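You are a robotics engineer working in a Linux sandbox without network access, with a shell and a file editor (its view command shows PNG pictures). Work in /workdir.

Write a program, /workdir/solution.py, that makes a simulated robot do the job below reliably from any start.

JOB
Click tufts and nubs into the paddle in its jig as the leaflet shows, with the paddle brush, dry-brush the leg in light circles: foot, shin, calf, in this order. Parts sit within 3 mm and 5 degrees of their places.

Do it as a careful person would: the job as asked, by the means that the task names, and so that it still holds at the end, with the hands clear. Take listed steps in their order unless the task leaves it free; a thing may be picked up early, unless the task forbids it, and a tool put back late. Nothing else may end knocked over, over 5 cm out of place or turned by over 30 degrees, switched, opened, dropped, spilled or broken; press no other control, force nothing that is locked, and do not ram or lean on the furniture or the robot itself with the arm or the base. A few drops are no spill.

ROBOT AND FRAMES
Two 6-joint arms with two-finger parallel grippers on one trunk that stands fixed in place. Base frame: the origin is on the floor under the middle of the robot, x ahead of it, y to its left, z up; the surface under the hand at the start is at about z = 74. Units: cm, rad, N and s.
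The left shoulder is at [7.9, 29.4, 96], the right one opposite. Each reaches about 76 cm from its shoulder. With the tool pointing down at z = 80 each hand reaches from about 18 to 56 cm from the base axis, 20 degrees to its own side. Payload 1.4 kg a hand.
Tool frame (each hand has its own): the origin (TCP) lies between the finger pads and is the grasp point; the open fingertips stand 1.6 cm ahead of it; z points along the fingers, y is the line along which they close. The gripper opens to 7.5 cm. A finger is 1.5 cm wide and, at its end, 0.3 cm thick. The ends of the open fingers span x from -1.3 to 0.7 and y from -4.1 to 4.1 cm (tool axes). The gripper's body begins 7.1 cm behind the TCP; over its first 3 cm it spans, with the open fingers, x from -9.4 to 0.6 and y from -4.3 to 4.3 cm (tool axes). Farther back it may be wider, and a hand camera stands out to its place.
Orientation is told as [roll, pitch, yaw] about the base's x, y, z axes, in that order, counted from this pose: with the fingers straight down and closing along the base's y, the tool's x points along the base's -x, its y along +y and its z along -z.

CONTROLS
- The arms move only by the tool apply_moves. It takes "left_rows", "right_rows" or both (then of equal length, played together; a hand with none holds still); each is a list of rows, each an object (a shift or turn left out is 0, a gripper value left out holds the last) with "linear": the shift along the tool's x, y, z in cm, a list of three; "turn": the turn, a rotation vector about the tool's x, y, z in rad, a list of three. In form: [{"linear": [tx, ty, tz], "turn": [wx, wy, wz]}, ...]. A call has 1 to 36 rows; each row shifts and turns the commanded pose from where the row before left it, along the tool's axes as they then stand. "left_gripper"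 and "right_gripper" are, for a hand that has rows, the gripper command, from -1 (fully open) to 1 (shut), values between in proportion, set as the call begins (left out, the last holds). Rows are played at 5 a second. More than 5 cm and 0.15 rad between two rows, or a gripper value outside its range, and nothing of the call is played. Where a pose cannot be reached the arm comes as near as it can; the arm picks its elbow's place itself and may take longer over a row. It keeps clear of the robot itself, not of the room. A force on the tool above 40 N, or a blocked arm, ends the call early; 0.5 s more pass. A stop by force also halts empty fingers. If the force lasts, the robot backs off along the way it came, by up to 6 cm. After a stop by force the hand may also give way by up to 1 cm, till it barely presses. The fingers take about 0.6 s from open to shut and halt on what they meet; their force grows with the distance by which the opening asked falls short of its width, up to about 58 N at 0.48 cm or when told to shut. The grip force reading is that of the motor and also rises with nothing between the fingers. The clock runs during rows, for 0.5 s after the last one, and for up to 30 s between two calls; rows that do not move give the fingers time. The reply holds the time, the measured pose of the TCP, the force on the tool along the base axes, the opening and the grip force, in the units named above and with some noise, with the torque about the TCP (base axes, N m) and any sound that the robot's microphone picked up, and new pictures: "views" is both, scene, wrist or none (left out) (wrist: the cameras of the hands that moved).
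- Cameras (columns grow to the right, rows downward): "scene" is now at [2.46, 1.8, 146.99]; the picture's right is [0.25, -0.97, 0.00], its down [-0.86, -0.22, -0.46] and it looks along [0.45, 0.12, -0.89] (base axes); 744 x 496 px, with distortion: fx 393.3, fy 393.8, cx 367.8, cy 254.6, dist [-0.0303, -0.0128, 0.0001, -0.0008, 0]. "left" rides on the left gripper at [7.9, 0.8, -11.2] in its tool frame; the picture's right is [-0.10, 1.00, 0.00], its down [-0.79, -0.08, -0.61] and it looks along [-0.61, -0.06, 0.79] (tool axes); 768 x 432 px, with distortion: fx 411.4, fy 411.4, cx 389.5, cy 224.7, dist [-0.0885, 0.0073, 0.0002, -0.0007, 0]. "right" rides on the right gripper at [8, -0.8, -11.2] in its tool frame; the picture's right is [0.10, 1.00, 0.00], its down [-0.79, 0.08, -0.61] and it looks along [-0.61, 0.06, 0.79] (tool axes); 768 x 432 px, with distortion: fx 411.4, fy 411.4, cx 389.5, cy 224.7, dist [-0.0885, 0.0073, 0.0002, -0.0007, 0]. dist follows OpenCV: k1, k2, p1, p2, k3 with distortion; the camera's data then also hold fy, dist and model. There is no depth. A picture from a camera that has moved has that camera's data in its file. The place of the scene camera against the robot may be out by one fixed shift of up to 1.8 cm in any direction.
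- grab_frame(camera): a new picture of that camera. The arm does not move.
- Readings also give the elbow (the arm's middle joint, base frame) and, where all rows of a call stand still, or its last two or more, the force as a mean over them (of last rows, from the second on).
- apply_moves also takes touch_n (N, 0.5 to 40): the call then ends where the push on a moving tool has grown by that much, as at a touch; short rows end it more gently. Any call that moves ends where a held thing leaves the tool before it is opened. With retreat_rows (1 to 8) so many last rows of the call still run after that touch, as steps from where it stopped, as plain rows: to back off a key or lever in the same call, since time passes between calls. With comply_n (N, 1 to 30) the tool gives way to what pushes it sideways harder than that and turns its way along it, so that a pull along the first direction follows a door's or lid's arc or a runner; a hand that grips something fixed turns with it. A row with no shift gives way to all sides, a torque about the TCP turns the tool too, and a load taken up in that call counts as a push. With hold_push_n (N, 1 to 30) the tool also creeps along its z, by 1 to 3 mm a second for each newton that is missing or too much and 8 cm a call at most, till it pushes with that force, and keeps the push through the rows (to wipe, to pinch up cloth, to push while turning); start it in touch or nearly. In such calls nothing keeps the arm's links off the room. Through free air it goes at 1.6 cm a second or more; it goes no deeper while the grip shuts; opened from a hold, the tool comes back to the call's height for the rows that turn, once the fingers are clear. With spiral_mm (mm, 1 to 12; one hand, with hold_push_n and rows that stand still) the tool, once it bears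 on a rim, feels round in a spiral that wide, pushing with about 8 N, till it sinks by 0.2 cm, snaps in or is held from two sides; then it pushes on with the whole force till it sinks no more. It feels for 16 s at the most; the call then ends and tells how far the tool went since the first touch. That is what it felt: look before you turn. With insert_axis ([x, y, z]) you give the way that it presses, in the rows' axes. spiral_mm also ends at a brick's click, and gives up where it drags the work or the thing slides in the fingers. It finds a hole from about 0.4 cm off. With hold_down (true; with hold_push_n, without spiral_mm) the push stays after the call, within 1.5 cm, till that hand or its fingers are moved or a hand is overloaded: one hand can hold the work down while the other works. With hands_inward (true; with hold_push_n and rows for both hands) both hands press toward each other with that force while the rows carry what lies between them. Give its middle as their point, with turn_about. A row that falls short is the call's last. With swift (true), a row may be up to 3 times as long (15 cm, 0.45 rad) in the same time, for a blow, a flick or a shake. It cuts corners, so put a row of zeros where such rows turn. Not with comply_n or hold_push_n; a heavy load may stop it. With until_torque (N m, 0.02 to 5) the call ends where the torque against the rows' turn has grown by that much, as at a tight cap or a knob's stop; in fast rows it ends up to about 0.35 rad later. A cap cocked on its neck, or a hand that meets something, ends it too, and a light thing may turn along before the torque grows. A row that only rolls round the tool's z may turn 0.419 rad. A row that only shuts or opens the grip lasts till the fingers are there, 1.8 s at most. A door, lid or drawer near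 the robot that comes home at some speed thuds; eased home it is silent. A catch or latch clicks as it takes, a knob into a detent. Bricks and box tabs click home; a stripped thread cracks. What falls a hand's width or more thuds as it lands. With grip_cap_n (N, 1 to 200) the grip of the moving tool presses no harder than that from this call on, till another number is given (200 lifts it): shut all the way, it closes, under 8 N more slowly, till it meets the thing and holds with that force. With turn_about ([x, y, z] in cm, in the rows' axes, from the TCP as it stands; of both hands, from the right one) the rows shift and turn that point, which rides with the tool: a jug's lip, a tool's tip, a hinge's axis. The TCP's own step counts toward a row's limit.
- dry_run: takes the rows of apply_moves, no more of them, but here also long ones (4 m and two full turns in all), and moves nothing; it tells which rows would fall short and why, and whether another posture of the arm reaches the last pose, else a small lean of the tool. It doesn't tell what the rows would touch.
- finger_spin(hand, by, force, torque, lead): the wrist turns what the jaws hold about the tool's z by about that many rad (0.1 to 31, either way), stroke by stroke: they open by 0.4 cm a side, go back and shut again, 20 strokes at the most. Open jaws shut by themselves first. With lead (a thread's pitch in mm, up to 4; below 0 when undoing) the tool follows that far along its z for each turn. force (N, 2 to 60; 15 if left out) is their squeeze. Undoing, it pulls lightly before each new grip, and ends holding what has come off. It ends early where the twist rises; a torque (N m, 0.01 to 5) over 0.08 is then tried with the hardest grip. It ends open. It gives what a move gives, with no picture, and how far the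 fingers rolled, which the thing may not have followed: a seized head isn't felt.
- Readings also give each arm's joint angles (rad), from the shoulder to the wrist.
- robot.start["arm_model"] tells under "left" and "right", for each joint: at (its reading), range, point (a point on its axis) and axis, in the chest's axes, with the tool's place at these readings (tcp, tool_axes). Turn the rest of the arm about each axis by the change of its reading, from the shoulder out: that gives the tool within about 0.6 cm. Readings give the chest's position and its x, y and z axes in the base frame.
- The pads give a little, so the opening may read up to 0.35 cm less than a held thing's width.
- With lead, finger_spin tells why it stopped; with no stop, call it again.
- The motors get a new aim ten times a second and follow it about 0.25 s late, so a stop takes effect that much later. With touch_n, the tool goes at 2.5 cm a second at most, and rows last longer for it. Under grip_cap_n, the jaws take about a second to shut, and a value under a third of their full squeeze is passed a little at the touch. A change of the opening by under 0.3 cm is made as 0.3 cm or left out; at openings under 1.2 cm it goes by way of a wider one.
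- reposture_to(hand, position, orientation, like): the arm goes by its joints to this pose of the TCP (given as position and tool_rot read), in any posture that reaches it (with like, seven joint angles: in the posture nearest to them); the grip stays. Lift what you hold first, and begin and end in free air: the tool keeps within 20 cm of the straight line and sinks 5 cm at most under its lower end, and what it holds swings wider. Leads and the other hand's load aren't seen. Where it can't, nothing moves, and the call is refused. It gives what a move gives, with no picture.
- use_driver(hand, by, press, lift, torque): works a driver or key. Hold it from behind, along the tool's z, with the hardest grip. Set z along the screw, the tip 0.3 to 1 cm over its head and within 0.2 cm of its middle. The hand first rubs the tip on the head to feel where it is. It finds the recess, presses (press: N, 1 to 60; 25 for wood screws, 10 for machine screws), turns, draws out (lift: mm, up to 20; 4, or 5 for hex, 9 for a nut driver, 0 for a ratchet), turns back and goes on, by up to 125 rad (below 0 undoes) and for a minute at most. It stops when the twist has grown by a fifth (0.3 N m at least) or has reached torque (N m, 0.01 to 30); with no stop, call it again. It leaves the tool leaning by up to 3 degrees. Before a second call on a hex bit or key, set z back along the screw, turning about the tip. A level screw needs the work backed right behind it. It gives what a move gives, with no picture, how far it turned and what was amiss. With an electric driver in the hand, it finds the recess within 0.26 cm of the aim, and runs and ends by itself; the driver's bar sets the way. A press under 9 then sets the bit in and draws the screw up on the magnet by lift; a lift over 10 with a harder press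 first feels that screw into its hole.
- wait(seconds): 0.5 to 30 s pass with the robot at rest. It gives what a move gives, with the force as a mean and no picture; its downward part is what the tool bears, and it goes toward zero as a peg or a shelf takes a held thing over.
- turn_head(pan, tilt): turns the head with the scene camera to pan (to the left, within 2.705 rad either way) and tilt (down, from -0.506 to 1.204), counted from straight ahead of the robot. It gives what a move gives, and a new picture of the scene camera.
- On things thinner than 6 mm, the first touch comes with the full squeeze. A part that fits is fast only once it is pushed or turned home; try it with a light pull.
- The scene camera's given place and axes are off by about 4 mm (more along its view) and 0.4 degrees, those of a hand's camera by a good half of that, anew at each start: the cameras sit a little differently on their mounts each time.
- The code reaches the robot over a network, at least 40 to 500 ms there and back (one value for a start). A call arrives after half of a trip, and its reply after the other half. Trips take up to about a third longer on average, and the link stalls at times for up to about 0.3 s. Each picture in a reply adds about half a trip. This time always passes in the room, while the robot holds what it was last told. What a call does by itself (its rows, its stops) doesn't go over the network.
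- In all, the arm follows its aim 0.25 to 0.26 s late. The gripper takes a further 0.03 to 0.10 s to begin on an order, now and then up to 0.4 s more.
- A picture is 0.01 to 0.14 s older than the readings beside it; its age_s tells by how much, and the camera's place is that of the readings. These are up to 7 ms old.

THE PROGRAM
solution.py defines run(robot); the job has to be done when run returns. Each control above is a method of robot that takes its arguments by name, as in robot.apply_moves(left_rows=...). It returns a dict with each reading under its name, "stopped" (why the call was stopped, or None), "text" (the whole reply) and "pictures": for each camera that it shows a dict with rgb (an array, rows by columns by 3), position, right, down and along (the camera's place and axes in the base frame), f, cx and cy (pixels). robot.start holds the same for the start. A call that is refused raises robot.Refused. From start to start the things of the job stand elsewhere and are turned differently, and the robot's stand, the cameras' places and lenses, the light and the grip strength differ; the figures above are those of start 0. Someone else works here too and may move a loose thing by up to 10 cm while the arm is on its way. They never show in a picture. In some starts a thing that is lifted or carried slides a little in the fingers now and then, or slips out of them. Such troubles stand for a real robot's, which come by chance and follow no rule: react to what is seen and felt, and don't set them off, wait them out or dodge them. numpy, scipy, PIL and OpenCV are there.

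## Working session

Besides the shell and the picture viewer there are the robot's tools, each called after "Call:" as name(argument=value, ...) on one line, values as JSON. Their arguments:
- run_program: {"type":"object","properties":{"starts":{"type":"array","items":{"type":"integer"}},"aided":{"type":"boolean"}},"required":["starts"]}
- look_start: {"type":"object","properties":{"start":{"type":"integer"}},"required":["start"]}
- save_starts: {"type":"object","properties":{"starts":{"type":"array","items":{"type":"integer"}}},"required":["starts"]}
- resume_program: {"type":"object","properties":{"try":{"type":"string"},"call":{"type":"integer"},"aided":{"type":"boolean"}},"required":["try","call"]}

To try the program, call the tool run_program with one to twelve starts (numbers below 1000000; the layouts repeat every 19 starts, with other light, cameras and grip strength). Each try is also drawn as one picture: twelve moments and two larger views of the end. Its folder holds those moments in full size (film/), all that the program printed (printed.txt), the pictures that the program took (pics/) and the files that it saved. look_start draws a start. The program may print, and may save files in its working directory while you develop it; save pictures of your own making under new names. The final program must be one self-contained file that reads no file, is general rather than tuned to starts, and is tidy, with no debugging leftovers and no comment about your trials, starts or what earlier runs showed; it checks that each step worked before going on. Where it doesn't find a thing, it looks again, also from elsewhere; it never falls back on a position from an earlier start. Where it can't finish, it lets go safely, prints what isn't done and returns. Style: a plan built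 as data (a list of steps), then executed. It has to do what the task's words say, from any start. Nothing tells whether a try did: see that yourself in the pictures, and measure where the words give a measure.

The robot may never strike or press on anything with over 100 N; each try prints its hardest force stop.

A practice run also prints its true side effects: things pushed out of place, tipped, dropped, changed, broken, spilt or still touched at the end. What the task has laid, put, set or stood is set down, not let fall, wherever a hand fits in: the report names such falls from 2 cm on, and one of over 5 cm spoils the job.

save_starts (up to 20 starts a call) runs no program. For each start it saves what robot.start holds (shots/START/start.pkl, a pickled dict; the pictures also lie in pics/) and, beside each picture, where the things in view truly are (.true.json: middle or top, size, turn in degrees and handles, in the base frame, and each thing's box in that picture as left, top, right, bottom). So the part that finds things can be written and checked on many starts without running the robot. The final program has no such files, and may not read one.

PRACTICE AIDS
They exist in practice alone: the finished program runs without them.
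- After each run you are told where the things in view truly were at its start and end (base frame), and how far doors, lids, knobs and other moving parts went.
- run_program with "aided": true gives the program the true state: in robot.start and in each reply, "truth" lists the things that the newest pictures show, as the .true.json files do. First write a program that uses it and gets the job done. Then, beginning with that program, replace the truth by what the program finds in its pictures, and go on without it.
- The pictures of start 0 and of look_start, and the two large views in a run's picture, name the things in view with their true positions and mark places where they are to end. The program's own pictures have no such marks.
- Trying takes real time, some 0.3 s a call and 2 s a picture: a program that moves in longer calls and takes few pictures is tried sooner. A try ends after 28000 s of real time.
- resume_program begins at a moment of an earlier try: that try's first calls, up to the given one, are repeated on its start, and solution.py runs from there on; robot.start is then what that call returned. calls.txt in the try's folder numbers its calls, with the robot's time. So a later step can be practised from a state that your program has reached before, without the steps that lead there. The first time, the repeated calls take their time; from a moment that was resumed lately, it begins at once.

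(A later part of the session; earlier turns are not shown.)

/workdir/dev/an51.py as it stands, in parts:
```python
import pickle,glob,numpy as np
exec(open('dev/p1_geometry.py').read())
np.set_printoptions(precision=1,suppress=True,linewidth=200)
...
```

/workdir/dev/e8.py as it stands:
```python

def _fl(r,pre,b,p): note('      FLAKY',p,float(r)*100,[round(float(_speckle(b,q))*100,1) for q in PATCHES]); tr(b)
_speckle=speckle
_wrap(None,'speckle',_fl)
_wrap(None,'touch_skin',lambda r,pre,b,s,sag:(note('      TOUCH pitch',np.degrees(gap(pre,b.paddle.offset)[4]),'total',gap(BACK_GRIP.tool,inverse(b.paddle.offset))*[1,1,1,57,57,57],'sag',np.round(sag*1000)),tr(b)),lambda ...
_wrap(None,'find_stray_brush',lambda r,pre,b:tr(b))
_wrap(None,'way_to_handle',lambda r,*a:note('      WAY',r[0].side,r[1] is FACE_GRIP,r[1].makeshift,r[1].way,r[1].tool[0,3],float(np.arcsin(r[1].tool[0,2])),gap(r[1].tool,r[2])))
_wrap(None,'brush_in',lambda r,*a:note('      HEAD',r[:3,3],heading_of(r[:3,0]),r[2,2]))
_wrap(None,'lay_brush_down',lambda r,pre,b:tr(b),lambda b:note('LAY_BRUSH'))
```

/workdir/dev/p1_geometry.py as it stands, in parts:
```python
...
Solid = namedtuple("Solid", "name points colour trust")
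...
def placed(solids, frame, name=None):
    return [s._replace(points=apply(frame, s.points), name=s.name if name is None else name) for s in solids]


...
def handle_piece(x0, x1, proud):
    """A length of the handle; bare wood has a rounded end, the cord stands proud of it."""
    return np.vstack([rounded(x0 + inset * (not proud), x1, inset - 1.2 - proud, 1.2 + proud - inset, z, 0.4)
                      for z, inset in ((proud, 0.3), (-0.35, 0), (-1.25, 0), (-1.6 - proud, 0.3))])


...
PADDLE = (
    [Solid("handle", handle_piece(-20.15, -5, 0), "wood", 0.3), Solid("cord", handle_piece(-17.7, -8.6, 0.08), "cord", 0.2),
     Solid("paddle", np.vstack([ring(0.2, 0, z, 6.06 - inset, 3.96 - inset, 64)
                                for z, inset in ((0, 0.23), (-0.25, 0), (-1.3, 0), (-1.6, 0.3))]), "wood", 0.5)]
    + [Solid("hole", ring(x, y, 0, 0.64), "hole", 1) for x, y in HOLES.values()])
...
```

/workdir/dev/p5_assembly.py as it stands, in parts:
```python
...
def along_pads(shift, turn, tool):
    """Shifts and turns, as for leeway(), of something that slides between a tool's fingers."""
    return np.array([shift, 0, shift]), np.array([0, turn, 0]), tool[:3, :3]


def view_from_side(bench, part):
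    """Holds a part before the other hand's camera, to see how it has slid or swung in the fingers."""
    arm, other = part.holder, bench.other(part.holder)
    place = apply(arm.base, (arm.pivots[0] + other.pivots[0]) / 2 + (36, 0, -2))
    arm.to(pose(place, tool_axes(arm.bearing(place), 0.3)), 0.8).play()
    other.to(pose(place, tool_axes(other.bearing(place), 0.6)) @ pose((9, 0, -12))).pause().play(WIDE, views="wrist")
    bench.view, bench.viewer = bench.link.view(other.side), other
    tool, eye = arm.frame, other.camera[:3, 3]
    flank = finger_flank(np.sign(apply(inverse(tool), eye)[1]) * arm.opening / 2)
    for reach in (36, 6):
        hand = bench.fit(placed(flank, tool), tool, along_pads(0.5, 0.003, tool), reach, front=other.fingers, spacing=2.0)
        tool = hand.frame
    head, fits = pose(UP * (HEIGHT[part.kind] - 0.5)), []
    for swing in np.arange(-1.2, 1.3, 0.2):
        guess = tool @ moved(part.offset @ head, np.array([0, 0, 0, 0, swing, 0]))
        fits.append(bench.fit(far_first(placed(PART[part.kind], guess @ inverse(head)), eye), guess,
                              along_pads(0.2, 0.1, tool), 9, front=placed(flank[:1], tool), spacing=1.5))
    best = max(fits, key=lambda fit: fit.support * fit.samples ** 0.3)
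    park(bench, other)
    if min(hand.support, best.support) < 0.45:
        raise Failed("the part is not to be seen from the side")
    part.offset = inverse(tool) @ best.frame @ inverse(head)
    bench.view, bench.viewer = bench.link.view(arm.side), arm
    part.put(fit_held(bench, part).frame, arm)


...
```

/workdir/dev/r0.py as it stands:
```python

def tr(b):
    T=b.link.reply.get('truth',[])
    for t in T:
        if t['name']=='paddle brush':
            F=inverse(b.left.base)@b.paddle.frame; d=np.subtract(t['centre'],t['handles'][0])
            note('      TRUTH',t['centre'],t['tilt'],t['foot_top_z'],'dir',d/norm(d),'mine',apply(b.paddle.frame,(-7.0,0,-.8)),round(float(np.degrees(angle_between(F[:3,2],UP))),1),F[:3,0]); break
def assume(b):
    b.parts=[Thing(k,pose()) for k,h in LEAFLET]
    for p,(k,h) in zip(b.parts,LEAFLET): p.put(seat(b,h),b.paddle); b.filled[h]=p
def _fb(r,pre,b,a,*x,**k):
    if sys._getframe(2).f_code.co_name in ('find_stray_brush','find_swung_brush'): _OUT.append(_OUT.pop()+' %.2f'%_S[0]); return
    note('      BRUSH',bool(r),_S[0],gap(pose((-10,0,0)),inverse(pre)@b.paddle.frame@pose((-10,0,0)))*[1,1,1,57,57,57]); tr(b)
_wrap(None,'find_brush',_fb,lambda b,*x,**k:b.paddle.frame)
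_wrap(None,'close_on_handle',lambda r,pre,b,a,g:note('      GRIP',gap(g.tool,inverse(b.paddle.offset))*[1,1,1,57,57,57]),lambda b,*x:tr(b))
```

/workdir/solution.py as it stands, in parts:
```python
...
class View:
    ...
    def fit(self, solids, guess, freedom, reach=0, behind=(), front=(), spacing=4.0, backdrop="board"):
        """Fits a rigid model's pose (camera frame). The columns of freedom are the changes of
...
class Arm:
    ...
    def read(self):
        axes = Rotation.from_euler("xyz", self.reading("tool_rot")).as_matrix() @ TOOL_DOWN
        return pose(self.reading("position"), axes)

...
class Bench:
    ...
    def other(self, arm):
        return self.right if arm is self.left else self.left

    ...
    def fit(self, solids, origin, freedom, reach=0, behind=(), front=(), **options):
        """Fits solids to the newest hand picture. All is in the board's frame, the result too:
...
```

```bash
cd /workdir; sed -n 1,42p dev/p8_mishaps.py
```

```text
# ---------------------------------------------------------------- after a mishap

TILTS = (-0.6, -0.45, -0.3, -0.15, 0.1, 0.3, 0.45, 0.55, 0.65, 0.75)
MOST_LEAN = 0.6       # a part that leans no more than this gets its peg into a socket
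CELLS = np.array([(x, y, z) for x, z in ((-10.55, PLATE_Z), (-3.05, PLATE_Z), (-19.3, BOARD_Z))
                  for y in (-25.25, -19.75, -14.25)])     # between the sockets, and before the rack
LOOKS = {"nub": ["nub"], "pale": ["pale", "brass"], "dark": ["dark", "lit dark", "brass"],
         "paddle": ["wood", "lit wood", "pale", "nub"]}
SURROUNDS = (
    [Solid("floor", box((-45, 0), (-39, 51), [0]), "board", 0),
     Solid("table", box((-26, 24), (-38, 51), [TABLE_Z]), "board", 0)]
    + [Solid("leaflet", np.array([(11, 32, 77), (18, -14, 77), (30, -14, 77), (30, 32, 77)]) + (0.6 * up, 0, up), "card", 0)
       for up in range(0, 19, 3)])    # it leans back, here in steps


class Relief:
    """The heights of some solids as a map. Away from the board, clutter is assumed."""
    PITCH, CORNER, SHAPE = 0.15, (-45, -60), np.array([500, 850])

    def __init__(self, solids):
        self.heights = np.full(self.SHAPE, TABLE_Z + 9, np.float32)
        for solid in sorted(SURROUNDS + solids, key=lambda s: s.points[:, 2].max()):
            cv2.fillConvexPoly(self.heights, cv2.convexHull(self.cells(solid.points)[:, ::-1].copy()),
                               float(solid.points[:, 2].max()))

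    def cells(self, points):
        return np.clip((points[:, :2] - self.CORNER) / self.PITCH, 0, self.SHAPE - 1).astype(np.int32)

    def gaps(self, points):
        return points[:, 2] - self.heights[tuple(self.cells(points).T)]

    def clears(self, tool, opening):
        return self.gaps(apply(tool, hand_points(opening))).min() > 0


def scenery(bench, without, eye=UP * 200):
    """The solids of all that is known to lie on the table, but for one thing."""
    loose = [part for part in bench.parts if not part.holder and part is not without]
    brush = bench.brush_solids(eye) if bench.in_jig and without is not bench.paddle else []
    return [PLANK] + placed(LEG, bench.leg) + BOARD + bench.part_solids(loose, eye) + brush
```

```bash
cd /workdir; python3 - <<'E'
def sub(p,a,b):
    s=open(p).read(); assert s.count(a)==1,(p,a); open(p,'w').write(s.replace(a,b))
sub('dev/p1_geometry.py','''    [Solid("handle", handle_piece(-20.15, -5, 0), "wood", 0.3), Solid("cord", handle_piece(-17.7, -8.6, 0.08), "cord", 0.2),
''','''    [Solid("handle", handle_piece(-20.15, -5, 0), "wood", 0.3),
     Solid("cord", handle_piece(-17.7, -8.6, 0.08), "cord", 0.2),
''')
sub('dev/p5_assembly.py','''        hand = bench.fit(placed(flank, tool), tool, along_pads(0.5, 0.003, tool), reach, front=other.fingers, spacing=2.0)
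''','''        hand = bench.fit(placed(flank, tool), tool, along_pads(0.5, 0.003, tool), reach,
                         front=other.fingers, spacing=2.0)
''')
sub('dev/p8_mishaps.py','''    + [Solid("leaflet", np.array([(11, 32, 77), (18, -14, 77), (30, -14, 77), (30, 32, 77)]) + (0.6 * up, 0, up), "card", 0)
       for up in range(0, 19, 3)])    # it leans back, here in steps
''','''    + [Solid("leaflet", np.array([(11, 32, 77), (18, -14, 77), (30, -14, 77), (30, 32, 77)]) + (0.6 * up, 0, up),
             "card", 0) for up in range(0, 19, 3)])    # it leans back, here in steps
''')
E
dev/build.sh dev/r0.py dev/e8.py && python3 dev/smoke.py 028_start117:30 2>&1 | tail -3; dev/build.sh final; awk 'length>120' solution.py; cp -r dev dev_036
```

```text
1975 solution.py
028_start117 5 ['== check the left hand against the board', '== click a nub part into the middle far hole', 'PICK left nub [-14.30 -22.50 75.90] [0.00 0.28 1.40]', 'INSERT 78.2 [1.76 0.15 80.41] [0.00 0.27]', '== click a nub part into the middle hole', 'PICK left nub [0.70 -11.50 75.90] [0.00 0.28 1.40]', 'INSERT 78.2 [-0.77 0.03 80.17] [0.26 0.27]']
1892 solution.py
```

Call:
run_program(starts=[124,125,126,127,128,129,130,131,132,133,134,135], aided=false)

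```text
start 124: the program ran to its end; ended at 710 s after 280 calls; force stops 0; side effects: none; picture: runs/036_start124/film.png
truly, at the start (base frame, cm): massage nub middle [42.0, -17.2, 77.2], turned -90.0 degrees; massage nub middle [49.5, -22.7, 77.2], turned -90.0 degrees; massage nub middle [57.0, -6.2, 77.2], turned -90.0 degrees; pale bristle tuft middle [42.0, -6.2, 77.5], turned -90.0 degrees; dark bristle tuft middle [49.5, -11.7, 77.5], turned -90.0 degrees; pale bristle tuft middle [57.0, -22.7, 77.5], turned -90.0 degrees; dark bristle tuft middle [42.0, -22.7, 77.5], turned -90.0 degrees; pale bristle tuft middle [49.5, -17.2, 77.5], turned -90.0 degrees; dark bristle tuft middle [57.0, -17.2, 77.5], turned -90.0 degrees; pale bristle tuft middle [57.0, -11.7, 77.5], turned -90.0 degrees; dark bristle tuft middle [42.0, -11.7, 77.5], turned -90.0 degrees; pale bristle tuft middle [49.5, -6.2, 77.5], turned -90.0 degrees; paddle brush middle [49.3, 5.3, 77.4], turned -90.0 degrees; practice leg middle [49.5, 34.3, 77.3], turned -90.0 degrees; brush work board middle [49.5, 13.8, 75.7], turned -90.0 degrees; purple face cloth middle [40.2, -46.6, 76.8], its own corners [[42.5, -35.3, 74.3], [46.1, -47.0, 74.5], [36.8, -58.0, 74.3], [46.6, -44.8, 78.6]], 21% lying open
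truly, at the end (base frame, cm): massage nub middle [58.4, 5.1, 78.8], turned -62.0 degrees; massage nub middle [54.0, 5.1, 78.8], turned -77.0 degrees; massage nub middle [56.2, 5.1, 78.8], turned -73.0 degrees; pale bristle tuft middle [61.1, 5.2, 79.1], turned -69.0 degrees; dark bristle tuft middle [59.8, 7.0, 79.1], turned -81.0 degrees; pale bristle tuft middle [52.9, 6.9, 79.1], turned -82.0 degrees; dark bristle tuft middle [59.8, 3.3, 79.1], turned -16.0 degrees; pale bristle tuft middle [57.5, 2.6, 79.1], turned -86.0 degrees; dark bristle tuft middle [55.1, 2.6, 79.1], turned -69.0 degrees; pale bristle tuft middle [52.9, 3.4, 79.1], turned -86.0 degrees; dark bristle tuft middle [55.1, 7.6, 79.1], turned -77.0 degrees; pale bristle tuft middle [57.5, 7.7, 79.1], turned -57.0 degrees; paddle brush middle [49.2, 5.1, 77.4], turned -90.0 degrees; practice leg middle [49.5, 34.3, 77.3], turned -90.0 degrees; purple face cloth middle [40.2, -46.6, 76.8], its own corners [[42.5, -35.3, 74.3], [46.1, -47.0, 74.5], [36.8, -58.0, 74.3], [46.6, -44.8, 78.6]], 21% lying open; rose soap pack middle [37.5, -69.5, 75.4], turned -87.0 degrees
Done.

start 125: the program ran to its end; ended at 709 s after 243 calls; force stops 0; side effects: none; picture: runs/036_start125/film.png
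truly, at the start (base frame, cm): massage nub middle [32.0, -7.2, 77.2], turned -90.0 degrees; massage nub middle [39.5, -12.7, 77.2], turned -90.0 degrees; massage nub middle [47.0, 3.8, 77.2], turned -90.0 degrees; pale bristle tuft middle [32.0, 3.8, 77.5], turned -90.0 degrees; dark bristle tuft middle [39.5, -1.7, 77.5], turned -90.0 degrees; pale bristle tuft middle [47.0, -12.7, 77.5], turned -90.0 degrees; dark bristle tuft middle [32.0, -12.7, 77.5], turned -90.0 degrees; pale bristle tuft middle [39.5, -7.2, 77.5], turned -90.0 degrees; dark bristle tuft middle [47.0, -7.2, 77.5], turned -90.0 degrees; pale bristle tuft middle [47.0, -1.7, 77.5], turned -90.0 degrees; dark bristle tuft middle [32.0, -1.7, 77.5], turned -90.0 degrees; pale bristle tuft middle [39.5, 3.8, 77.5], turned -90.0 degrees; paddle brush middle [39.3, 15.3, 77.4], turned -90.0 degrees; practice leg middle [39.5, 44.3, 77.3], turned -90.0 degrees; brush work board middle [39.5, 23.8, 75.7], turned -90.0 degrees; purple face cloth middle [30.2, -36.6, 76.8], its own corners [[32.5, -25.3, 74.3], [36.1, -37.0, 74.5], [26.8, -48.0, 74.3], [36.6, -34.8, 78.6]], 21% lying open
truly, at the end (base frame, cm): massage nub middle [48.3, 15.2, 78.8], turned -55.0 degrees; massage nub middle [43.9, 15.2, 78.8], turned -38.0 degrees; massage nub middle [46.1, 15.2, 78.8], turned -56.0 degrees; pale bristle tuft middle [51.0, 15.2, 79.1], turned -61.0 degrees; dark bristle tuft middle [45.0, 17.7, 79.1], turned -83.0 degrees; pale bristle tuft middle [42.7, 13.4, 79.1], turned -53.0 degrees; dark bristle tuft middle [49.6, 17.0, 79.1], turned -73.0 degrees; pale bristle tuft middle [47.4, 17.7, 79.1], turned -57.0 degrees; dark bristle tuft middle [45.0, 12.7, 79.1], turned -69.0 degrees; pale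 bristle tuft middle [42.7, 16.9, 79.1], turned -63.0 degrees; dark bristle tuft middle [49.6, 13.3, 79.1], turned -131.0 degrees; pale bristle tuft middle [47.4, 12.6, 79.1], turned -43.0 degrees; paddle brush middle [39.1, 15.2, 77.4], turned -90.0 degrees; practice leg middle [39.5, 44.3, 77.3], turned -90.0 degrees; purple face cloth middle [30.2, -36.6, 76.8], its own corners [[32.5, -25.3, 74.3], [36.1, -37.0, 74.5], [26.8, -48.0, 74.3], [36.6, -34.8, 78.6]], 21% lying open; rose soap pack middle [27.5, -59.5, 75.4], turned -87.0 degrees
Done.

start 126: the program ran to its end; ended at 556 s after 235 calls; force stops 0; side effects: none; picture: runs/036_start126/film.png
truly, at the start (base frame, cm): massage nub middle [32.0, -7.2, 77.2], turned -90.0 degrees; massage nub middle [39.5, -12.7, 77.2], turned -90.0 degrees; massage nub middle [47.0, 3.8, 77.2], turned -90.0 degrees; pale bristle tuft middle [32.0, 3.8, 77.5], turned -90.0 degrees; dark bristle tuft middle [39.5, -1.7, 77.5], turned -90.0 degrees; pale bristle tuft middle [47.0, -12.7, 77.5], turned -90.0 degrees; dark bristle tuft middle [32.0, -12.7, 77.5], turned -90.0 degrees; pale bristle tuft middle [39.5, -7.2, 77.5], turned -90.0 degrees; dark bristle tuft middle [47.0, -7.2, 77.5], turned -90.0 degrees; pale bristle tuft middle [47.0, -1.7, 77.5], turned -90.0 degrees; dark bristle tuft middle [32.0, -1.7, 77.5], turned -90.0 degrees; pale bristle tuft middle [39.5, 3.8, 77.5], turned -90.0 degrees; paddle brush middle [39.3, 15.3, 77.4], turned -90.0 degrees; practice leg middle [34.5, 43.7, 77.3], turned -85.0 degrees; brush work board middle [39.5, 23.8, 75.7], turned -90.0 degrees; purple face cloth middle [30.2, -36.6, 76.8], its own corners [[32.5, -25.3, 74.3], [36.1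, -37.0, 74.5], [26.8, -48.0, 74.3], [36.6, -34.8, 78.6]], 21% lying open
truly, at the end (base frame, cm): massage nub middle [48.4, 15.2, 78.8], turned -55.0 degrees; massage nub middle [46.2, 15.1, 78.8], turned -45.0 degrees; massage nub middle [44.0, 15.1, 78.8], turned -58.0 degrees; pale bristle tuft middle [51.1, 15.2, 79.1], turned -64.0 degrees; dark bristle tuft middle [45.1, 12.6, 79.1], turned -69.0 degrees; pale bristle tuft middle [42.9, 13.4, 79.1], turned -48.0 degrees; dark bristle tuft middle [49.7, 17.0, 79.1], turned -76.0 degrees; pale bristle tuft middle [47.4, 17.7, 79.1], turned -58.0 degrees; dark bristle tuft middle [45.1, 17.6, 79.1], turned -72.0 degrees; pale bristle tuft middle [42.8, 16.8, 79.1], turned -65.0 degrees; dark bristle tuft middle [49.7, 13.3, 79.1], turned -132.0 degrees; pale bristle tuft middle [47.5, 12.6, 79.1], turned -45.0 degrees; paddle brush middle [39.2, 15.1, 77.4], turned -90.0 degrees; practice leg middle [34.5, 43.7, 77.3], turned -85.0 degrees; purple face cloth middle [30.2, -36.6, 76.8], its own corners [[32.5, -25.3, 74.3], [36.1, -37.0, 74.5], [26.8, -48.0, 74.3], [36.6, -34.8, 78.6]], 21% lying open; rose soap pack middle [27.5, -59.5, 75.4], turned -87.0 degrees
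Done.

start 127: the program ran to its end; ended at 625 s after 238 calls; force stops 0; side effects: none; picture: runs/036_start127/film.png
truly, at the start (base frame, cm): massage nub middle [32.0, -7.2, 77.2], turned -90.0 degrees; massage nub middle [39.5, -12.7, 77.2], turned -90.0 degrees; massage nub middle [47.0, 3.8, 77.2], turned -90.0 degrees; pale bristle tuft middle [32.0, 3.8, 77.5], turned -90.0 degrees; dark bristle tuft middle [39.5, -1.7, 77.5], turned -90.0 degrees; pale bristle tuft middle [47.0, -12.7, 77.5], turned -90.0 degrees; dark bristle tuft middle [32.0, -12.7, 77.5], turned -90.0 degrees; pale bristle tuft middle [39.5, -7.2, 77.5], turned -90.0 degrees; dark bristle tuft middle [47.0, -7.2, 77.5], turned -90.0 degrees; pale bristle tuft middle [47.0, -1.7, 77.5], turned -90.0 degrees; dark bristle tuft middle [32.0, -1.7, 77.5], turned -90.0 degrees; pale bristle tuft middle [39.5, 3.8, 77.5], turned -90.0 degrees; paddle brush middle [39.3, 15.3, 77.4], turned -90.0 degrees; practice leg middle [39.5, 44.3, 77.3], turned -90.0 degrees; brush work board middle [39.5, 23.8, 75.7], turned -90.0 degrees; purple face cloth middle [30.3, -36.5, 76.8], its own corners [[32.5, -25.3, 74.3], [36.1, -37.0, 74.5], [26.8, -48.0, 74.3], [36.6, -34.8, 78.6]], 21% lying open
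truly, at the end (base frame, cm): massage nub middle [48.8, 15.2, 78.8], turned -55.0 degrees; massage nub middle [44.4, 15.2, 78.8], turned -40.0 degrees; massage nub middle [46.6, 15.2, 78.8], turned -63.0 degrees; pale bristle tuft middle [51.5, 15.2, 79.1], turned -63.0 degrees; dark bristle tuft middle [45.5, 12.7, 79.1], turned -68.0 degrees; pale bristle tuft middle [43.2, 13.5, 79.1], turned -47.0 degrees; dark bristle tuft middle [50.1, 17.0, 79.1], turned -76.0 degrees; pale bristle tuft middle [47.9, 17.7, 79.1], turned -58.0 degrees; dark bristle tuft middle [45.5, 17.7, 79.1], turned -78.0 degrees; pale bristle tuft middle [43.3, 16.9, 79.1], turned -70.0 degrees; dark bristle tuft middle [50.1, 13.3, 79.1], turned -11.0 degrees; pale bristle tuft middle [47.8, 12.6, 79.1], turned -44.0 degrees; paddle brush middle [39.5, 15.2, 77.4], turned -90.0 degrees; practice leg middle [39.5, 44.3, 77.3], turned -90.0 degrees; purple face cloth middle [30.3, -36.5, 76.8], its own corners [[32.5, -25.3, 74.3], [36.1, -37.0, 74.5], [26.8, -48.0, 74.3], [36.6, -34.8, 78.6]], 21% lying open; rose soap pack middle [27.5, -59.5, 75.4], turned -87.0 degrees
Done.

start 128: the program ran to its end; ended at 608 s after 238 calls; force stops 0; side effects: none; picture: runs/036_start128/film.png
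truly, at the start (base frame, cm): massage nub middle [32.0, -2.2, 77.2], turned -90.0 degrees; massage nub middle [39.5, -7.7, 77.2], turned -90.0 degrees; massage nub middle [47.0, 8.8, 77.2], turned -90.0 degrees; pale bristle tuft middle [32.0, 8.8, 77.5], turned -90.0 degrees; dark bristle tuft middle [39.5, 3.3, 77.5], turned -90.0 degrees; pale bristle tuft middle [47.0, -7.7, 77.5], turned -90.0 degrees; dark bristle tuft middle [32.0, -7.7, 77.5], turned -90.0 degrees; pale bristle tuft middle [39.5, -2.2, 77.5], turned -90.0 degrees; dark bristle tuft middle [47.0, -2.2, 77.5], turned -90.0 degrees; pale bristle tuft middle [47.0, 3.3, 77.5], turned -90.0 degrees; dark bristle tuft middle [32.0, 3.3, 77.5], turned -90.0 degrees; pale bristle tuft middle [39.5, 8.8, 77.5], turned -90.0 degrees; paddle brush middle [39.3, 20.3, 77.4], turned -90.0 degrees; practice leg middle [39.5, 49.3, 77.3], turned -90.0 degrees; purple face cloth middle [30.2, -31.6, 76.8], its own corners [[32.5, -20.3, 74.3], [36.1, -32.0, 74.5], [26.8, -43.0, 74.3], [36.6, -29.8, 78.6]], 21% lying open; brush work board middle [39.5, 28.8, 75.7], turned -90.0 degrees
truly, at the end (base frame, cm): massage nub middle [48.9, 20.2, 78.8], turned -51.0 degrees; massage nub middle [46.7, 20.2, 78.8], turned -40.0 degrees; massage nub middle [44.5, 20.1, 78.8], turned -62.0 degrees; pale bristle tuft middle [51.6, 20.2, 79.1], turned -62.0 degrees; dark bristle tuft middle [45.6, 17.7, 79.1], turned -74.0 degrees; pale bristle tuft middle [43.3, 21.8, 79.1], turned -58.0 degrees; dark bristle tuft middle [50.2, 22.0, 79.1], turned -66.0 degrees; pale bristle tuft middle [47.9, 22.7, 79.1], turned -55.0 degrees; dark bristle tuft middle [45.5, 22.7, 79.1], turned -32.0 degrees; pale bristle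 tuft middle [43.3, 18.4, 79.1], turned -45.0 degrees; dark bristle tuft middle [50.2, 18.4, 79.1], turned 0.0 degrees; pale bristle tuft middle [48.0, 17.7, 79.1], turned -52.0 degrees; paddle brush middle [39.6, 20.1, 77.4], turned -89.0 degrees; practice leg middle [39.5, 49.3, 77.3], turned -90.0 degrees; purple face cloth middle [30.2, -31.6, 76.8], its own corners [[32.5, -20.3, 74.3], [36.1, -32.0, 74.5], [26.8, -43.0, 74.3], [36.6, -29.8, 78.6]], 21% lying open; rose soap pack middle [27.5, -54.5, 75.4], turned -87.0 degrees
Done.

start 129: the program ran to its end; ended at 621 s after 247 calls; force stops 0; side effects: none; picture: runs/036_start129/film.png
truly, at the start (base frame, cm): massage nub middle [37.0, -7.2, 77.2], turned -90.0 degrees; massage nub middle [44.5, -12.7, 77.2], turned -90.0 degrees; massage nub middle [52.0, 3.8, 77.2], turned -90.0 degrees; pale bristle tuft middle [37.0, 3.8, 77.5], turned -90.0 degrees; dark bristle tuft middle [44.5, -1.7, 77.5], turned -90.0 degrees; pale bristle tuft middle [52.0, -12.7, 77.5], turned -90.0 degrees; dark bristle tuft middle [37.0, -12.7, 77.5], turned -90.0 degrees; pale bristle tuft middle [44.5, -7.2, 77.5], turned -90.0 degrees; dark bristle tuft middle [52.0, -7.2, 77.5], turned -90.0 degrees; pale bristle tuft middle [52.0, -1.7, 77.5], turned -90.0 degrees; dark bristle tuft middle [37.0, -1.7, 77.5], turned -90.0 degrees; pale bristle tuft middle [44.5, 3.8, 77.5], turned -90.0 degrees; paddle brush middle [44.3, 15.3, 77.4], turned -90.0 degrees; practice leg middle [44.5, 44.3, 77.3], turned -90.0 degrees; purple face cloth middle [35.2, -36.6, 76.8], its own corners [[37.5, -25.3, 74.3], [41.1, -37.0, 74.5], [31.8, -48.0, 74.3], [41.6, -34.8, 78.6]], 21% lying open; brush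 work board middle [44.5, 23.8, 75.7], turned -90.0 degrees
truly, at the end (base frame, cm): massage nub middle [53.8, 15.2, 78.8], turned -56.0 degrees; massage nub middle [49.4, 15.1, 78.8], turned -45.0 degrees; massage nub middle [51.6, 15.1, 78.8], turned -63.0 degrees; pale bristle tuft middle [56.5, 15.2, 79.1], turned -64.0 degrees; dark bristle tuft middle [50.5, 12.6, 79.1], turned -69.0 degrees; pale bristle tuft middle [48.2, 16.8, 79.1], turned -63.0 degrees; dark bristle tuft middle [55.1, 17.0, 79.1], turned -77.0 degrees; pale bristle tuft middle [52.9, 17.7, 79.1], turned -59.0 degrees; dark bristle tuft middle [50.5, 17.6, 79.1], turned -64.0 degrees; pale bristle tuft middle [48.3, 13.4, 79.1], turned -40.0 degrees; dark bristle tuft middle [55.1, 13.3, 79.1], turned -10.0 degrees; pale bristle tuft middle [52.9, 12.6, 79.1], turned -46.0 degrees; paddle brush middle [44.6, 15.1, 77.4], turned -90.0 degrees; practice leg middle [44.5, 44.3, 77.3], turned -90.0 degrees; purple face cloth middle [35.2, -36.6, 76.8], its own corners [[37.5, -25.3, 74.3], [41.1, -37.0, 74.5], [31.8, -48.0, 74.3], [41.6, -34.8, 78.6]], 21% lying open; rose soap pack middle [32.5, -59.5, 75.4], turned -87.0 degrees
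Done.

start 130: the program ran to its end; ended at 645 s after 256 calls; force stops 0; side effects: none; picture: runs/036_start130/film.png
truly, at the start (base frame, cm): massage nub middle [42.0, -2.2, 77.2], turned -90.0 degrees; massage nub middle [49.5, -7.7, 77.2], turned -90.0 degrees; massage nub middle [57.0, 8.8, 77.2], turned -90.0 degrees; pale bristle tuft middle [42.0, 8.8, 77.5], turned -90.0 degrees; dark bristle tuft middle [49.5, 3.3, 77.5], turned -90.0 degrees; pale bristle tuft middle [57.0, -7.7, 77.5], turned -90.0 degrees; dark bristle tuft middle [42.0, -7.7, 77.5], turned -90.0 degrees; pale bristle tuft middle [49.5, -2.2, 77.5], turned -90.0 degrees; dark bristle tuft middle [57.0, -2.2, 77.5], turned -90.0 degrees; pale bristle tuft middle [57.0, 3.3, 77.5], turned -90.0 degrees; dark bristle tuft middle [42.0, 3.3, 77.5], turned -90.0 degrees; pale bristle tuft middle [49.5, 8.8, 77.5], turned -90.0 degrees; paddle brush middle [49.3, 20.3, 77.4], turned -90.0 degrees; practice leg middle [49.5, 49.3, 77.3], turned -90.0 degrees; purple face cloth middle [40.2, -31.6, 76.8], its own corners [[42.5, -20.3, 74.3], [46.1, -32.0, 74.5], [36.8, -43.0, 74.3], [46.6, -29.8, 78.6]], 21% lying open; rose soap pack middle [37.5, -54.5, 75.4], turned -87.0 degrees
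truly, at the end (base frame, cm): massage nub middle [56.7, 20.2, 78.8], turned -50.0 degrees; massage nub middle [54.5, 20.1, 78.8], turned -52.0 degrees; massage nub middle [58.9, 20.2, 78.8], turned -78.0 degrees; pale bristle tuft middle [53.4, 18.4, 79.1], turned -48.0 degrees; dark bristle tuft middle [55.5, 22.6, 79.1], turned -38.0 degrees; pale bristle tuft middle [57.9, 22.7, 79.1], turned -50.0 degrees; dark bristle tuft middle [55.6, 17.7, 79.1], turned -64.0 degrees; pale bristle tuft middle [58.0, 17.7, 79.1], turned -45.0 degrees; dark bristle tuft middle [60.2, 18.4, 79.1], turned -18.0 degrees; pale bristle tuft middle [61.6, 20.2, 79.1], turned -72.0 degrees; dark bristle tuft middle [60.2, 22.0, 79.1], turned -84.0 degrees; pale bristle tuft middle [53.3, 21.8, 79.1], turned -77.0 degrees; paddle brush middle [49.6, 20.1, 77.4], turned -89.0 degrees; practice leg middle [49.5, 49.3, 77.3], turned -90.0 degrees; rose soap pack middle [37.5, -54.5, 75.4], turned -87.0 degrees; purple face cloth middle [40.2, -31.6, 76.8], its own corners [[42.5, -20.3, 74.3], [46.1, -32.0, 74.5], [36.8, -43.0, 74.3], [46.6, -29.8, 78.6]], 21% lying open
Done.

start 131: the program ran to its end; ended at 772 s after 266 calls; force stops 0; side effects: none; picture: runs/036_start131/film.png
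truly, at the start (base frame, cm): massage nub middle [37.0, -12.2, 77.2], turned -90.0 degrees; massage nub middle [44.5, -17.7, 77.2], turned -90.0 degrees; massage nub middle [52.0, -1.2, 77.2], turned -90.0 degrees; pale bristle tuft middle [37.0, -1.2, 77.5], turned -90.0 degrees; dark bristle tuft middle [44.5, -6.7, 77.5], turned -90.0 degrees; pale bristle tuft middle [52.0, -17.7, 77.5], turned -90.0 degrees; dark bristle tuft middle [37.0, -17.7, 77.5], turned -90.0 degrees; pale bristle tuft middle [44.5, -12.2, 77.5], turned -90.0 degrees; dark bristle tuft middle [52.0, -12.2, 77.5], turned -90.0 degrees; pale bristle tuft middle [52.0, -6.7, 77.5], turned -90.0 degrees; dark bristle tuft middle [37.0, -6.7, 77.5], turned -90.0 degrees; pale bristle tuft middle [44.5, -1.2, 77.5], turned -90.0 degrees; paddle brush middle [44.3, 10.3, 77.4], turned -90.0 degrees; practice leg middle [41.1, 39.1, 77.3], turned -78.0 degrees; brush work board middle [44.5, 18.8, 75.7], turned -90.0 degrees; purple face cloth middle [35.3, -41.5, 76.8], its own corners [[37.5, -30.3, 74.3], [41.1, -42.0, 74.5], [31.8, -53.0, 74.3], [41.6, -39.8, 78.6]], 21% lying open
truly, at the end (base frame, cm): massage nub middle [53.2, 10.3, 78.8], turned -59.0 degrees; massage nub middle [48.8, 10.2, 78.8], turned -78.0 degrees; massage nub middle [51.0, 10.2, 78.8], turned -57.0 degrees; pale bristle tuft middle [52.3, 7.7, 79.1], turned -40.0 degrees; dark bristle tuft middle [49.9, 12.7, 79.1], turned -80.0 degrees; pale bristle tuft middle [47.7, 8.5, 79.1], turned -75.0 degrees; dark bristle tuft middle [54.6, 8.4, 79.1], turned 1.0 degrees; pale bristle tuft middle [55.9, 10.3, 79.1], turned -64.0 degrees; dark bristle tuft middle [50.0, 7.7, 79.1], turned -69.0 degrees; pale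 bristle tuft middle [47.7, 11.9, 79.1], turned -77.0 degrees; dark bristle tuft middle [54.6, 12.1, 79.1], turned -81.0 degrees; pale bristle tuft middle [52.3, 12.8, 79.1], turned -69.0 degrees; paddle brush middle [44.0, 10.2, 77.4], turned -89.0 degrees; practice leg middle [41.1, 39.1, 77.3], turned -78.0 degrees; purple face cloth middle [35.3, -41.5, 76.8], its own corners [[37.5, -30.3, 74.3], [41.1, -42.0, 74.5], [31.8, -53.0, 74.3], [41.6, -39.8, 78.6]], 21% lying open; rose soap pack middle [32.5, -64.5, 75.4], turned -87.0 degrees
Done.

start 132: the program ran to its end; ended at 639 s after 238 calls; force stops 0; side effects: none; picture: runs/036_start132/film.png
truly, at the start (base frame, cm): massage nub middle [32.0, -7.2, 77.2], turned -90.0 degrees; massage nub middle [39.5, -12.7, 77.2], turned -90.0 degrees; massage nub middle [47.0, 3.8, 77.2], turned -90.0 degrees; pale bristle tuft middle [32.0, 3.8, 77.5], turned -90.0 degrees; dark bristle tuft middle [39.5, -1.7, 77.5], turned -90.0 degrees; pale bristle tuft middle [47.0, -12.7, 77.5], turned -90.0 degrees; dark bristle tuft middle [32.0, -12.7, 77.5], turned -90.0 degrees; pale bristle tuft middle [39.5, -7.2, 77.5], turned -90.0 degrees; dark bristle tuft middle [47.0, -7.2, 77.5], turned -90.0 degrees; pale bristle tuft middle [47.0, -1.7, 77.5], turned -90.0 degrees; dark bristle tuft middle [32.0, -1.7, 77.5], turned -90.0 degrees; pale bristle tuft middle [39.5, 3.8, 77.5], turned -90.0 degrees; paddle brush middle [39.3, 15.3, 77.4], turned -90.0 degrees; practice leg middle [39.5, 44.3, 77.3], turned -90.0 degrees; purple face cloth middle [30.2, -36.6, 76.8], its own corners [[32.5, -25.3, 74.3], [36.1, -37.0, 74.5], [26.8, -48.0, 74.3], [36.6, -34.8, 78.6]], 21% lying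 open; rose soap pack middle [27.5, -59.5, 75.4], turned -87.0 degrees
truly, at the end (base frame, cm): massage nub middle [48.5, 15.1, 78.8], turned -54.0 degrees; massage nub middle [44.1, 15.1, 78.8], turned -42.0 degrees; massage nub middle [46.3, 15.1, 78.8], turned -62.0 degrees; pale bristle tuft middle [51.2, 15.2, 79.1], turned -61.0 degrees; dark bristle tuft middle [45.2, 17.6, 79.1], turned -83.0 degrees; pale bristle tuft middle [43.0, 13.4, 79.1], turned -46.0 degrees; dark bristle tuft middle [49.8, 17.0, 79.1], turned -73.0 degrees; pale bristle tuft middle [47.6, 17.7, 79.1], turned -57.0 degrees; dark bristle tuft middle [45.2, 12.6, 79.1], turned -69.0 degrees; pale bristle tuft middle [43.0, 16.9, 79.1], turned -62.0 degrees; dark bristle tuft middle [49.8, 13.3, 79.1], turned -130.0 degrees; pale bristle tuft middle [47.6, 12.6, 79.1], turned -43.0 degrees; paddle brush middle [39.3, 15.1, 77.4], turned -90.0 degrees; practice leg middle [39.5, 44.3, 77.3], turned -90.0 degrees; purple face cloth middle [30.2, -36.6, 76.8], its own corners [[32.5, -25.3, 74.3], [36.1, -37.0, 74.5], [26.8, -48.0, 74.3], [36.6, -34.8, 78.6]], 21% lying open; rose soap pack middle [27.5, -59.5, 75.4], turned -87.0 degrees
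Done.

start 133: the program ran to its end; ended at 613 s after 252 calls; force stops 0; side effects: none; picture: runs/036_start133/film.png
truly, at the start (base frame, cm): massage nub middle [32.0, -7.2, 77.2], turned -90.0 degrees; massage nub middle [39.5, -12.7, 77.2], turned -90.0 degrees; massage nub middle [47.0, 3.8, 77.2], turned -90.0 degrees; pale bristle tuft middle [32.0, 3.8, 77.5], turned -90.0 degrees; dark bristle tuft middle [39.5, -1.7, 77.5], turned -90.0 degrees; pale bristle tuft middle [47.0, -12.7, 77.5], turned -90.0 degrees; dark bristle tuft middle [32.0, -12.7, 77.5], turned -90.0 degrees; pale bristle tuft middle [39.5, -7.2, 77.5], turned -90.0 degrees; dark bristle tuft middle [47.0, -7.2, 77.5], turned -90.0 degrees; pale bristle tuft middle [47.0, -1.7, 77.5], turned -90.0 degrees; dark bristle tuft middle [32.0, -1.7, 77.5], turned -90.0 degrees; pale bristle tuft middle [39.5, 3.8, 77.5], turned -90.0 degrees; paddle brush middle [39.3, 15.3, 77.4], turned -90.0 degrees; practice leg middle [39.5, 44.3, 77.3], turned -90.0 degrees; brush work board middle [39.5, 23.8, 75.7], turned -90.0 degrees; purple face cloth middle [30.2, -36.6, 76.8], its own corners [[32.5, -25.3, 74.3], [36.1, -37.0, 74.5], [26.8, -48.0, 74.3], [36.6, -34.8, 78.6]], 21% lying open
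truly, at the end (base frame, cm): massage nub middle [48.8, 15.1, 78.8], turned -53.0 degrees; massage nub middle [44.4, 15.1, 78.8], turned -38.0 degrees; massage nub middle [46.6, 15.1, 78.8], turned -63.0 degrees; pale bristle tuft middle [51.5, 15.2, 79.1], turned -62.0 degrees; dark bristle tuft middle [45.5, 17.6, 79.1], turned -83.0 degrees; pale bristle tuft middle [43.2, 13.4, 79.1], turned -48.0 degrees; dark bristle tuft middle [50.1, 17.0, 79.1], turned -74.0 degrees; pale bristle tuft middle [47.8, 17.7, 79.1], turned -58.0 degrees; dark bristle tuft middle [45.4, 12.6, 79.1], turned -69.0 degrees; pale bristle tuft middle [43.2, 16.9, 79.1], turned -63.0 degrees; dark bristle tuft middle [50.1, 13.3, 79.1], turned -132.0 degrees; pale bristle tuft middle [47.8, 12.6, 79.1], turned -44.0 degrees; paddle brush middle [39.5, 15.2, 77.4], turned -90.0 degrees; practice leg middle [39.5, 44.3, 77.3], turned -90.0 degrees; purple face cloth middle [30.2, -36.6, 76.8], its own corners [[32.5, -25.3, 74.3], [36.1, -37.0, 74.5], [26.8, -48.0, 74.3], [36.6, -34.8, 78.6]], 21% lying open; rose soap pack middle [27.5, -59.5, 75.4], turned -87.0 degrees
Done.

start 134: the program ran to its end; ended at 641 s after 249 calls; force stops 0; side effects: none; picture: runs/036_start134/film.png
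truly, at the start (base frame, cm): massage nub middle [42.0, -2.2, 77.2], turned -90.0 degrees; massage nub middle [49.5, -7.7, 77.2], turned -90.0 degrees; massage nub middle [57.0, 8.8, 77.2], turned -90.0 degrees; pale bristle tuft middle [42.0, 8.8, 77.5], turned -90.0 degrees; dark bristle tuft middle [49.5, 3.3, 77.5], turned -90.0 degrees; pale bristle tuft middle [57.0, -7.7, 77.5], turned -90.0 degrees; dark bristle tuft middle [42.0, -7.7, 77.5], turned -90.0 degrees; pale bristle tuft middle [49.5, -2.2, 77.5], turned -90.0 degrees; dark bristle tuft middle [57.0, -2.2, 77.5], turned -90.0 degrees; pale bristle tuft middle [57.0, 3.3, 77.5], turned -90.0 degrees; dark bristle tuft middle [42.0, 3.3, 77.5], turned -90.0 degrees; pale bristle tuft middle [49.5, 8.8, 77.5], turned -90.0 degrees; paddle brush middle [49.3, 20.3, 77.4], turned -90.0 degrees; practice leg middle [49.5, 49.3, 77.3], turned -90.0 degrees; brush work board middle [49.5, 28.8, 75.7], turned -90.0 degrees; purple face cloth middle [40.3, -31.5, 76.8], its own corners [[42.5, -20.3, 74.3], [46.1, -32.0, 74.5], [36.8, -42.9, 74.3], [46.6, -29.8, 78.6]], 21% lying open
truly, at the end (base frame, cm): massage nub middle [56.5, 20.1, 78.8], turned -50.0 degrees; massage nub middle [54.3, 20.1, 78.8], turned -50.0 degrees; massage nub middle [58.7, 20.1, 78.8], turned -78.0 degrees; pale bristle tuft middle [57.8, 17.6, 79.1], turned -57.0 degrees; dark bristle tuft middle [55.3, 22.6, 79.1], turned -36.0 degrees; pale bristle tuft middle [53.1, 21.8, 79.1], turned -68.0 degrees; dark bristle tuft middle [55.4, 17.6, 79.1], turned -63.0 degrees; pale bristle tuft middle [53.2, 18.3, 79.1], turned -37.0 degrees; dark bristle tuft middle [60.0, 18.3, 79.1], turned -18.0 degrees; pale bristle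 tuft middle [61.4, 20.1, 79.1], turned -71.0 degrees; dark bristle tuft middle [60.0, 22.0, 79.1], turned -86.0 degrees; pale bristle tuft middle [57.7, 22.6, 79.1], turned -70.0 degrees; paddle brush middle [49.4, 20.0, 77.4], turned -90.0 degrees; practice leg middle [49.5, 49.3, 77.3], turned -90.0 degrees; rose soap pack middle [37.5, -54.5, 75.4], turned -87.0 degrees; purple face cloth middle [40.3, -31.5, 76.8], its own corners [[42.5, -20.3, 74.3], [46.1, -32.0, 74.5], [36.8, -42.9, 74.3], [46.6, -29.8, 78.6]], 21% lying open
Done.

start 135: the program ran to its end; ended at 710 s after 263 calls; force stops 0; side effects: none; picture: runs/036_start135/film.png
truly, at the start (base frame, cm): massage nub middle [42.0, -17.2, 77.2], turned -90.0 degrees; massage nub middle [49.5, -22.7, 77.2], turned -90.0 degrees; massage nub middle [57.0, -6.2, 77.2], turned -90.0 degrees; pale bristle tuft middle [42.0, -6.2, 77.5], turned -90.0 degrees; dark bristle tuft middle [49.5, -11.7, 77.5], turned -90.0 degrees; pale bristle tuft middle [57.0, -22.7, 77.5], turned -90.0 degrees; dark bristle tuft middle [42.0, -22.7, 77.5], turned -90.0 degrees; pale bristle tuft middle [49.5, -17.2, 77.5], turned -90.0 degrees; dark bristle tuft middle [57.0, -17.2, 77.5], turned -90.0 degrees; pale bristle tuft middle [57.0, -11.7, 77.5], turned -90.0 degrees; dark bristle tuft middle [42.0, -11.7, 77.5], turned -90.0 degrees; pale bristle tuft middle [49.5, -6.2, 77.5], turned -90.0 degrees; paddle brush middle [49.3, 5.3, 77.4], turned -90.0 degrees; practice leg middle [49.5, 34.3, 77.3], turned -90.0 degrees; purple face cloth middle [40.3, -46.5, 76.8], its own corners [[42.5, -35.3, 74.3], [46.1, -47.0, 74.5], [36.8, -57.9, 74.3], [46.6, -44.8, 78.6]], 21% lying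 open; brush work board middle [49.5, 13.8, 75.7], turned -90.0 degrees
truly, at the end (base frame, cm): massage nub middle [58.4, 5.1, 78.8], turned -62.0 degrees; massage nub middle [54.0, 5.1, 78.8], turned -81.0 degrees; massage nub middle [56.2, 5.1, 78.8], turned -79.0 degrees; pale bristle tuft middle [61.1, 5.2, 79.1], turned -68.0 degrees; dark bristle tuft middle [59.8, 7.0, 79.1], turned -82.0 degrees; pale bristle tuft middle [52.9, 6.8, 79.1], turned -80.0 degrees; dark bristle tuft middle [59.8, 3.3, 79.1], turned -58.0 degrees; pale bristle tuft middle [57.5, 2.6, 79.1], turned -87.0 degrees; dark bristle tuft middle [55.1, 2.6, 79.1], turned -70.0 degrees; pale bristle tuft middle [52.9, 3.4, 79.1], turned -93.0 degrees; dark bristle tuft middle [55.1, 7.6, 79.1], turned -78.0 degrees; pale bristle tuft middle [57.5, 7.7, 79.1], turned -57.0 degrees; paddle brush middle [49.2, 5.1, 77.4], turned -90.0 degrees; practice leg middle [49.5, 34.3, 77.3], turned -90.0 degrees; purple face cloth middle [40.3, -46.5, 76.8], its own corners [[42.5, -35.3, 74.3], [46.1, -47.0, 74.5], [36.8, -57.9, 74.3], [46.6, -44.8, 78.6]], 21% lying open; rose soap pack middle [37.5, -69.5, 75.4], turned -87.0 degrees
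Done.
```

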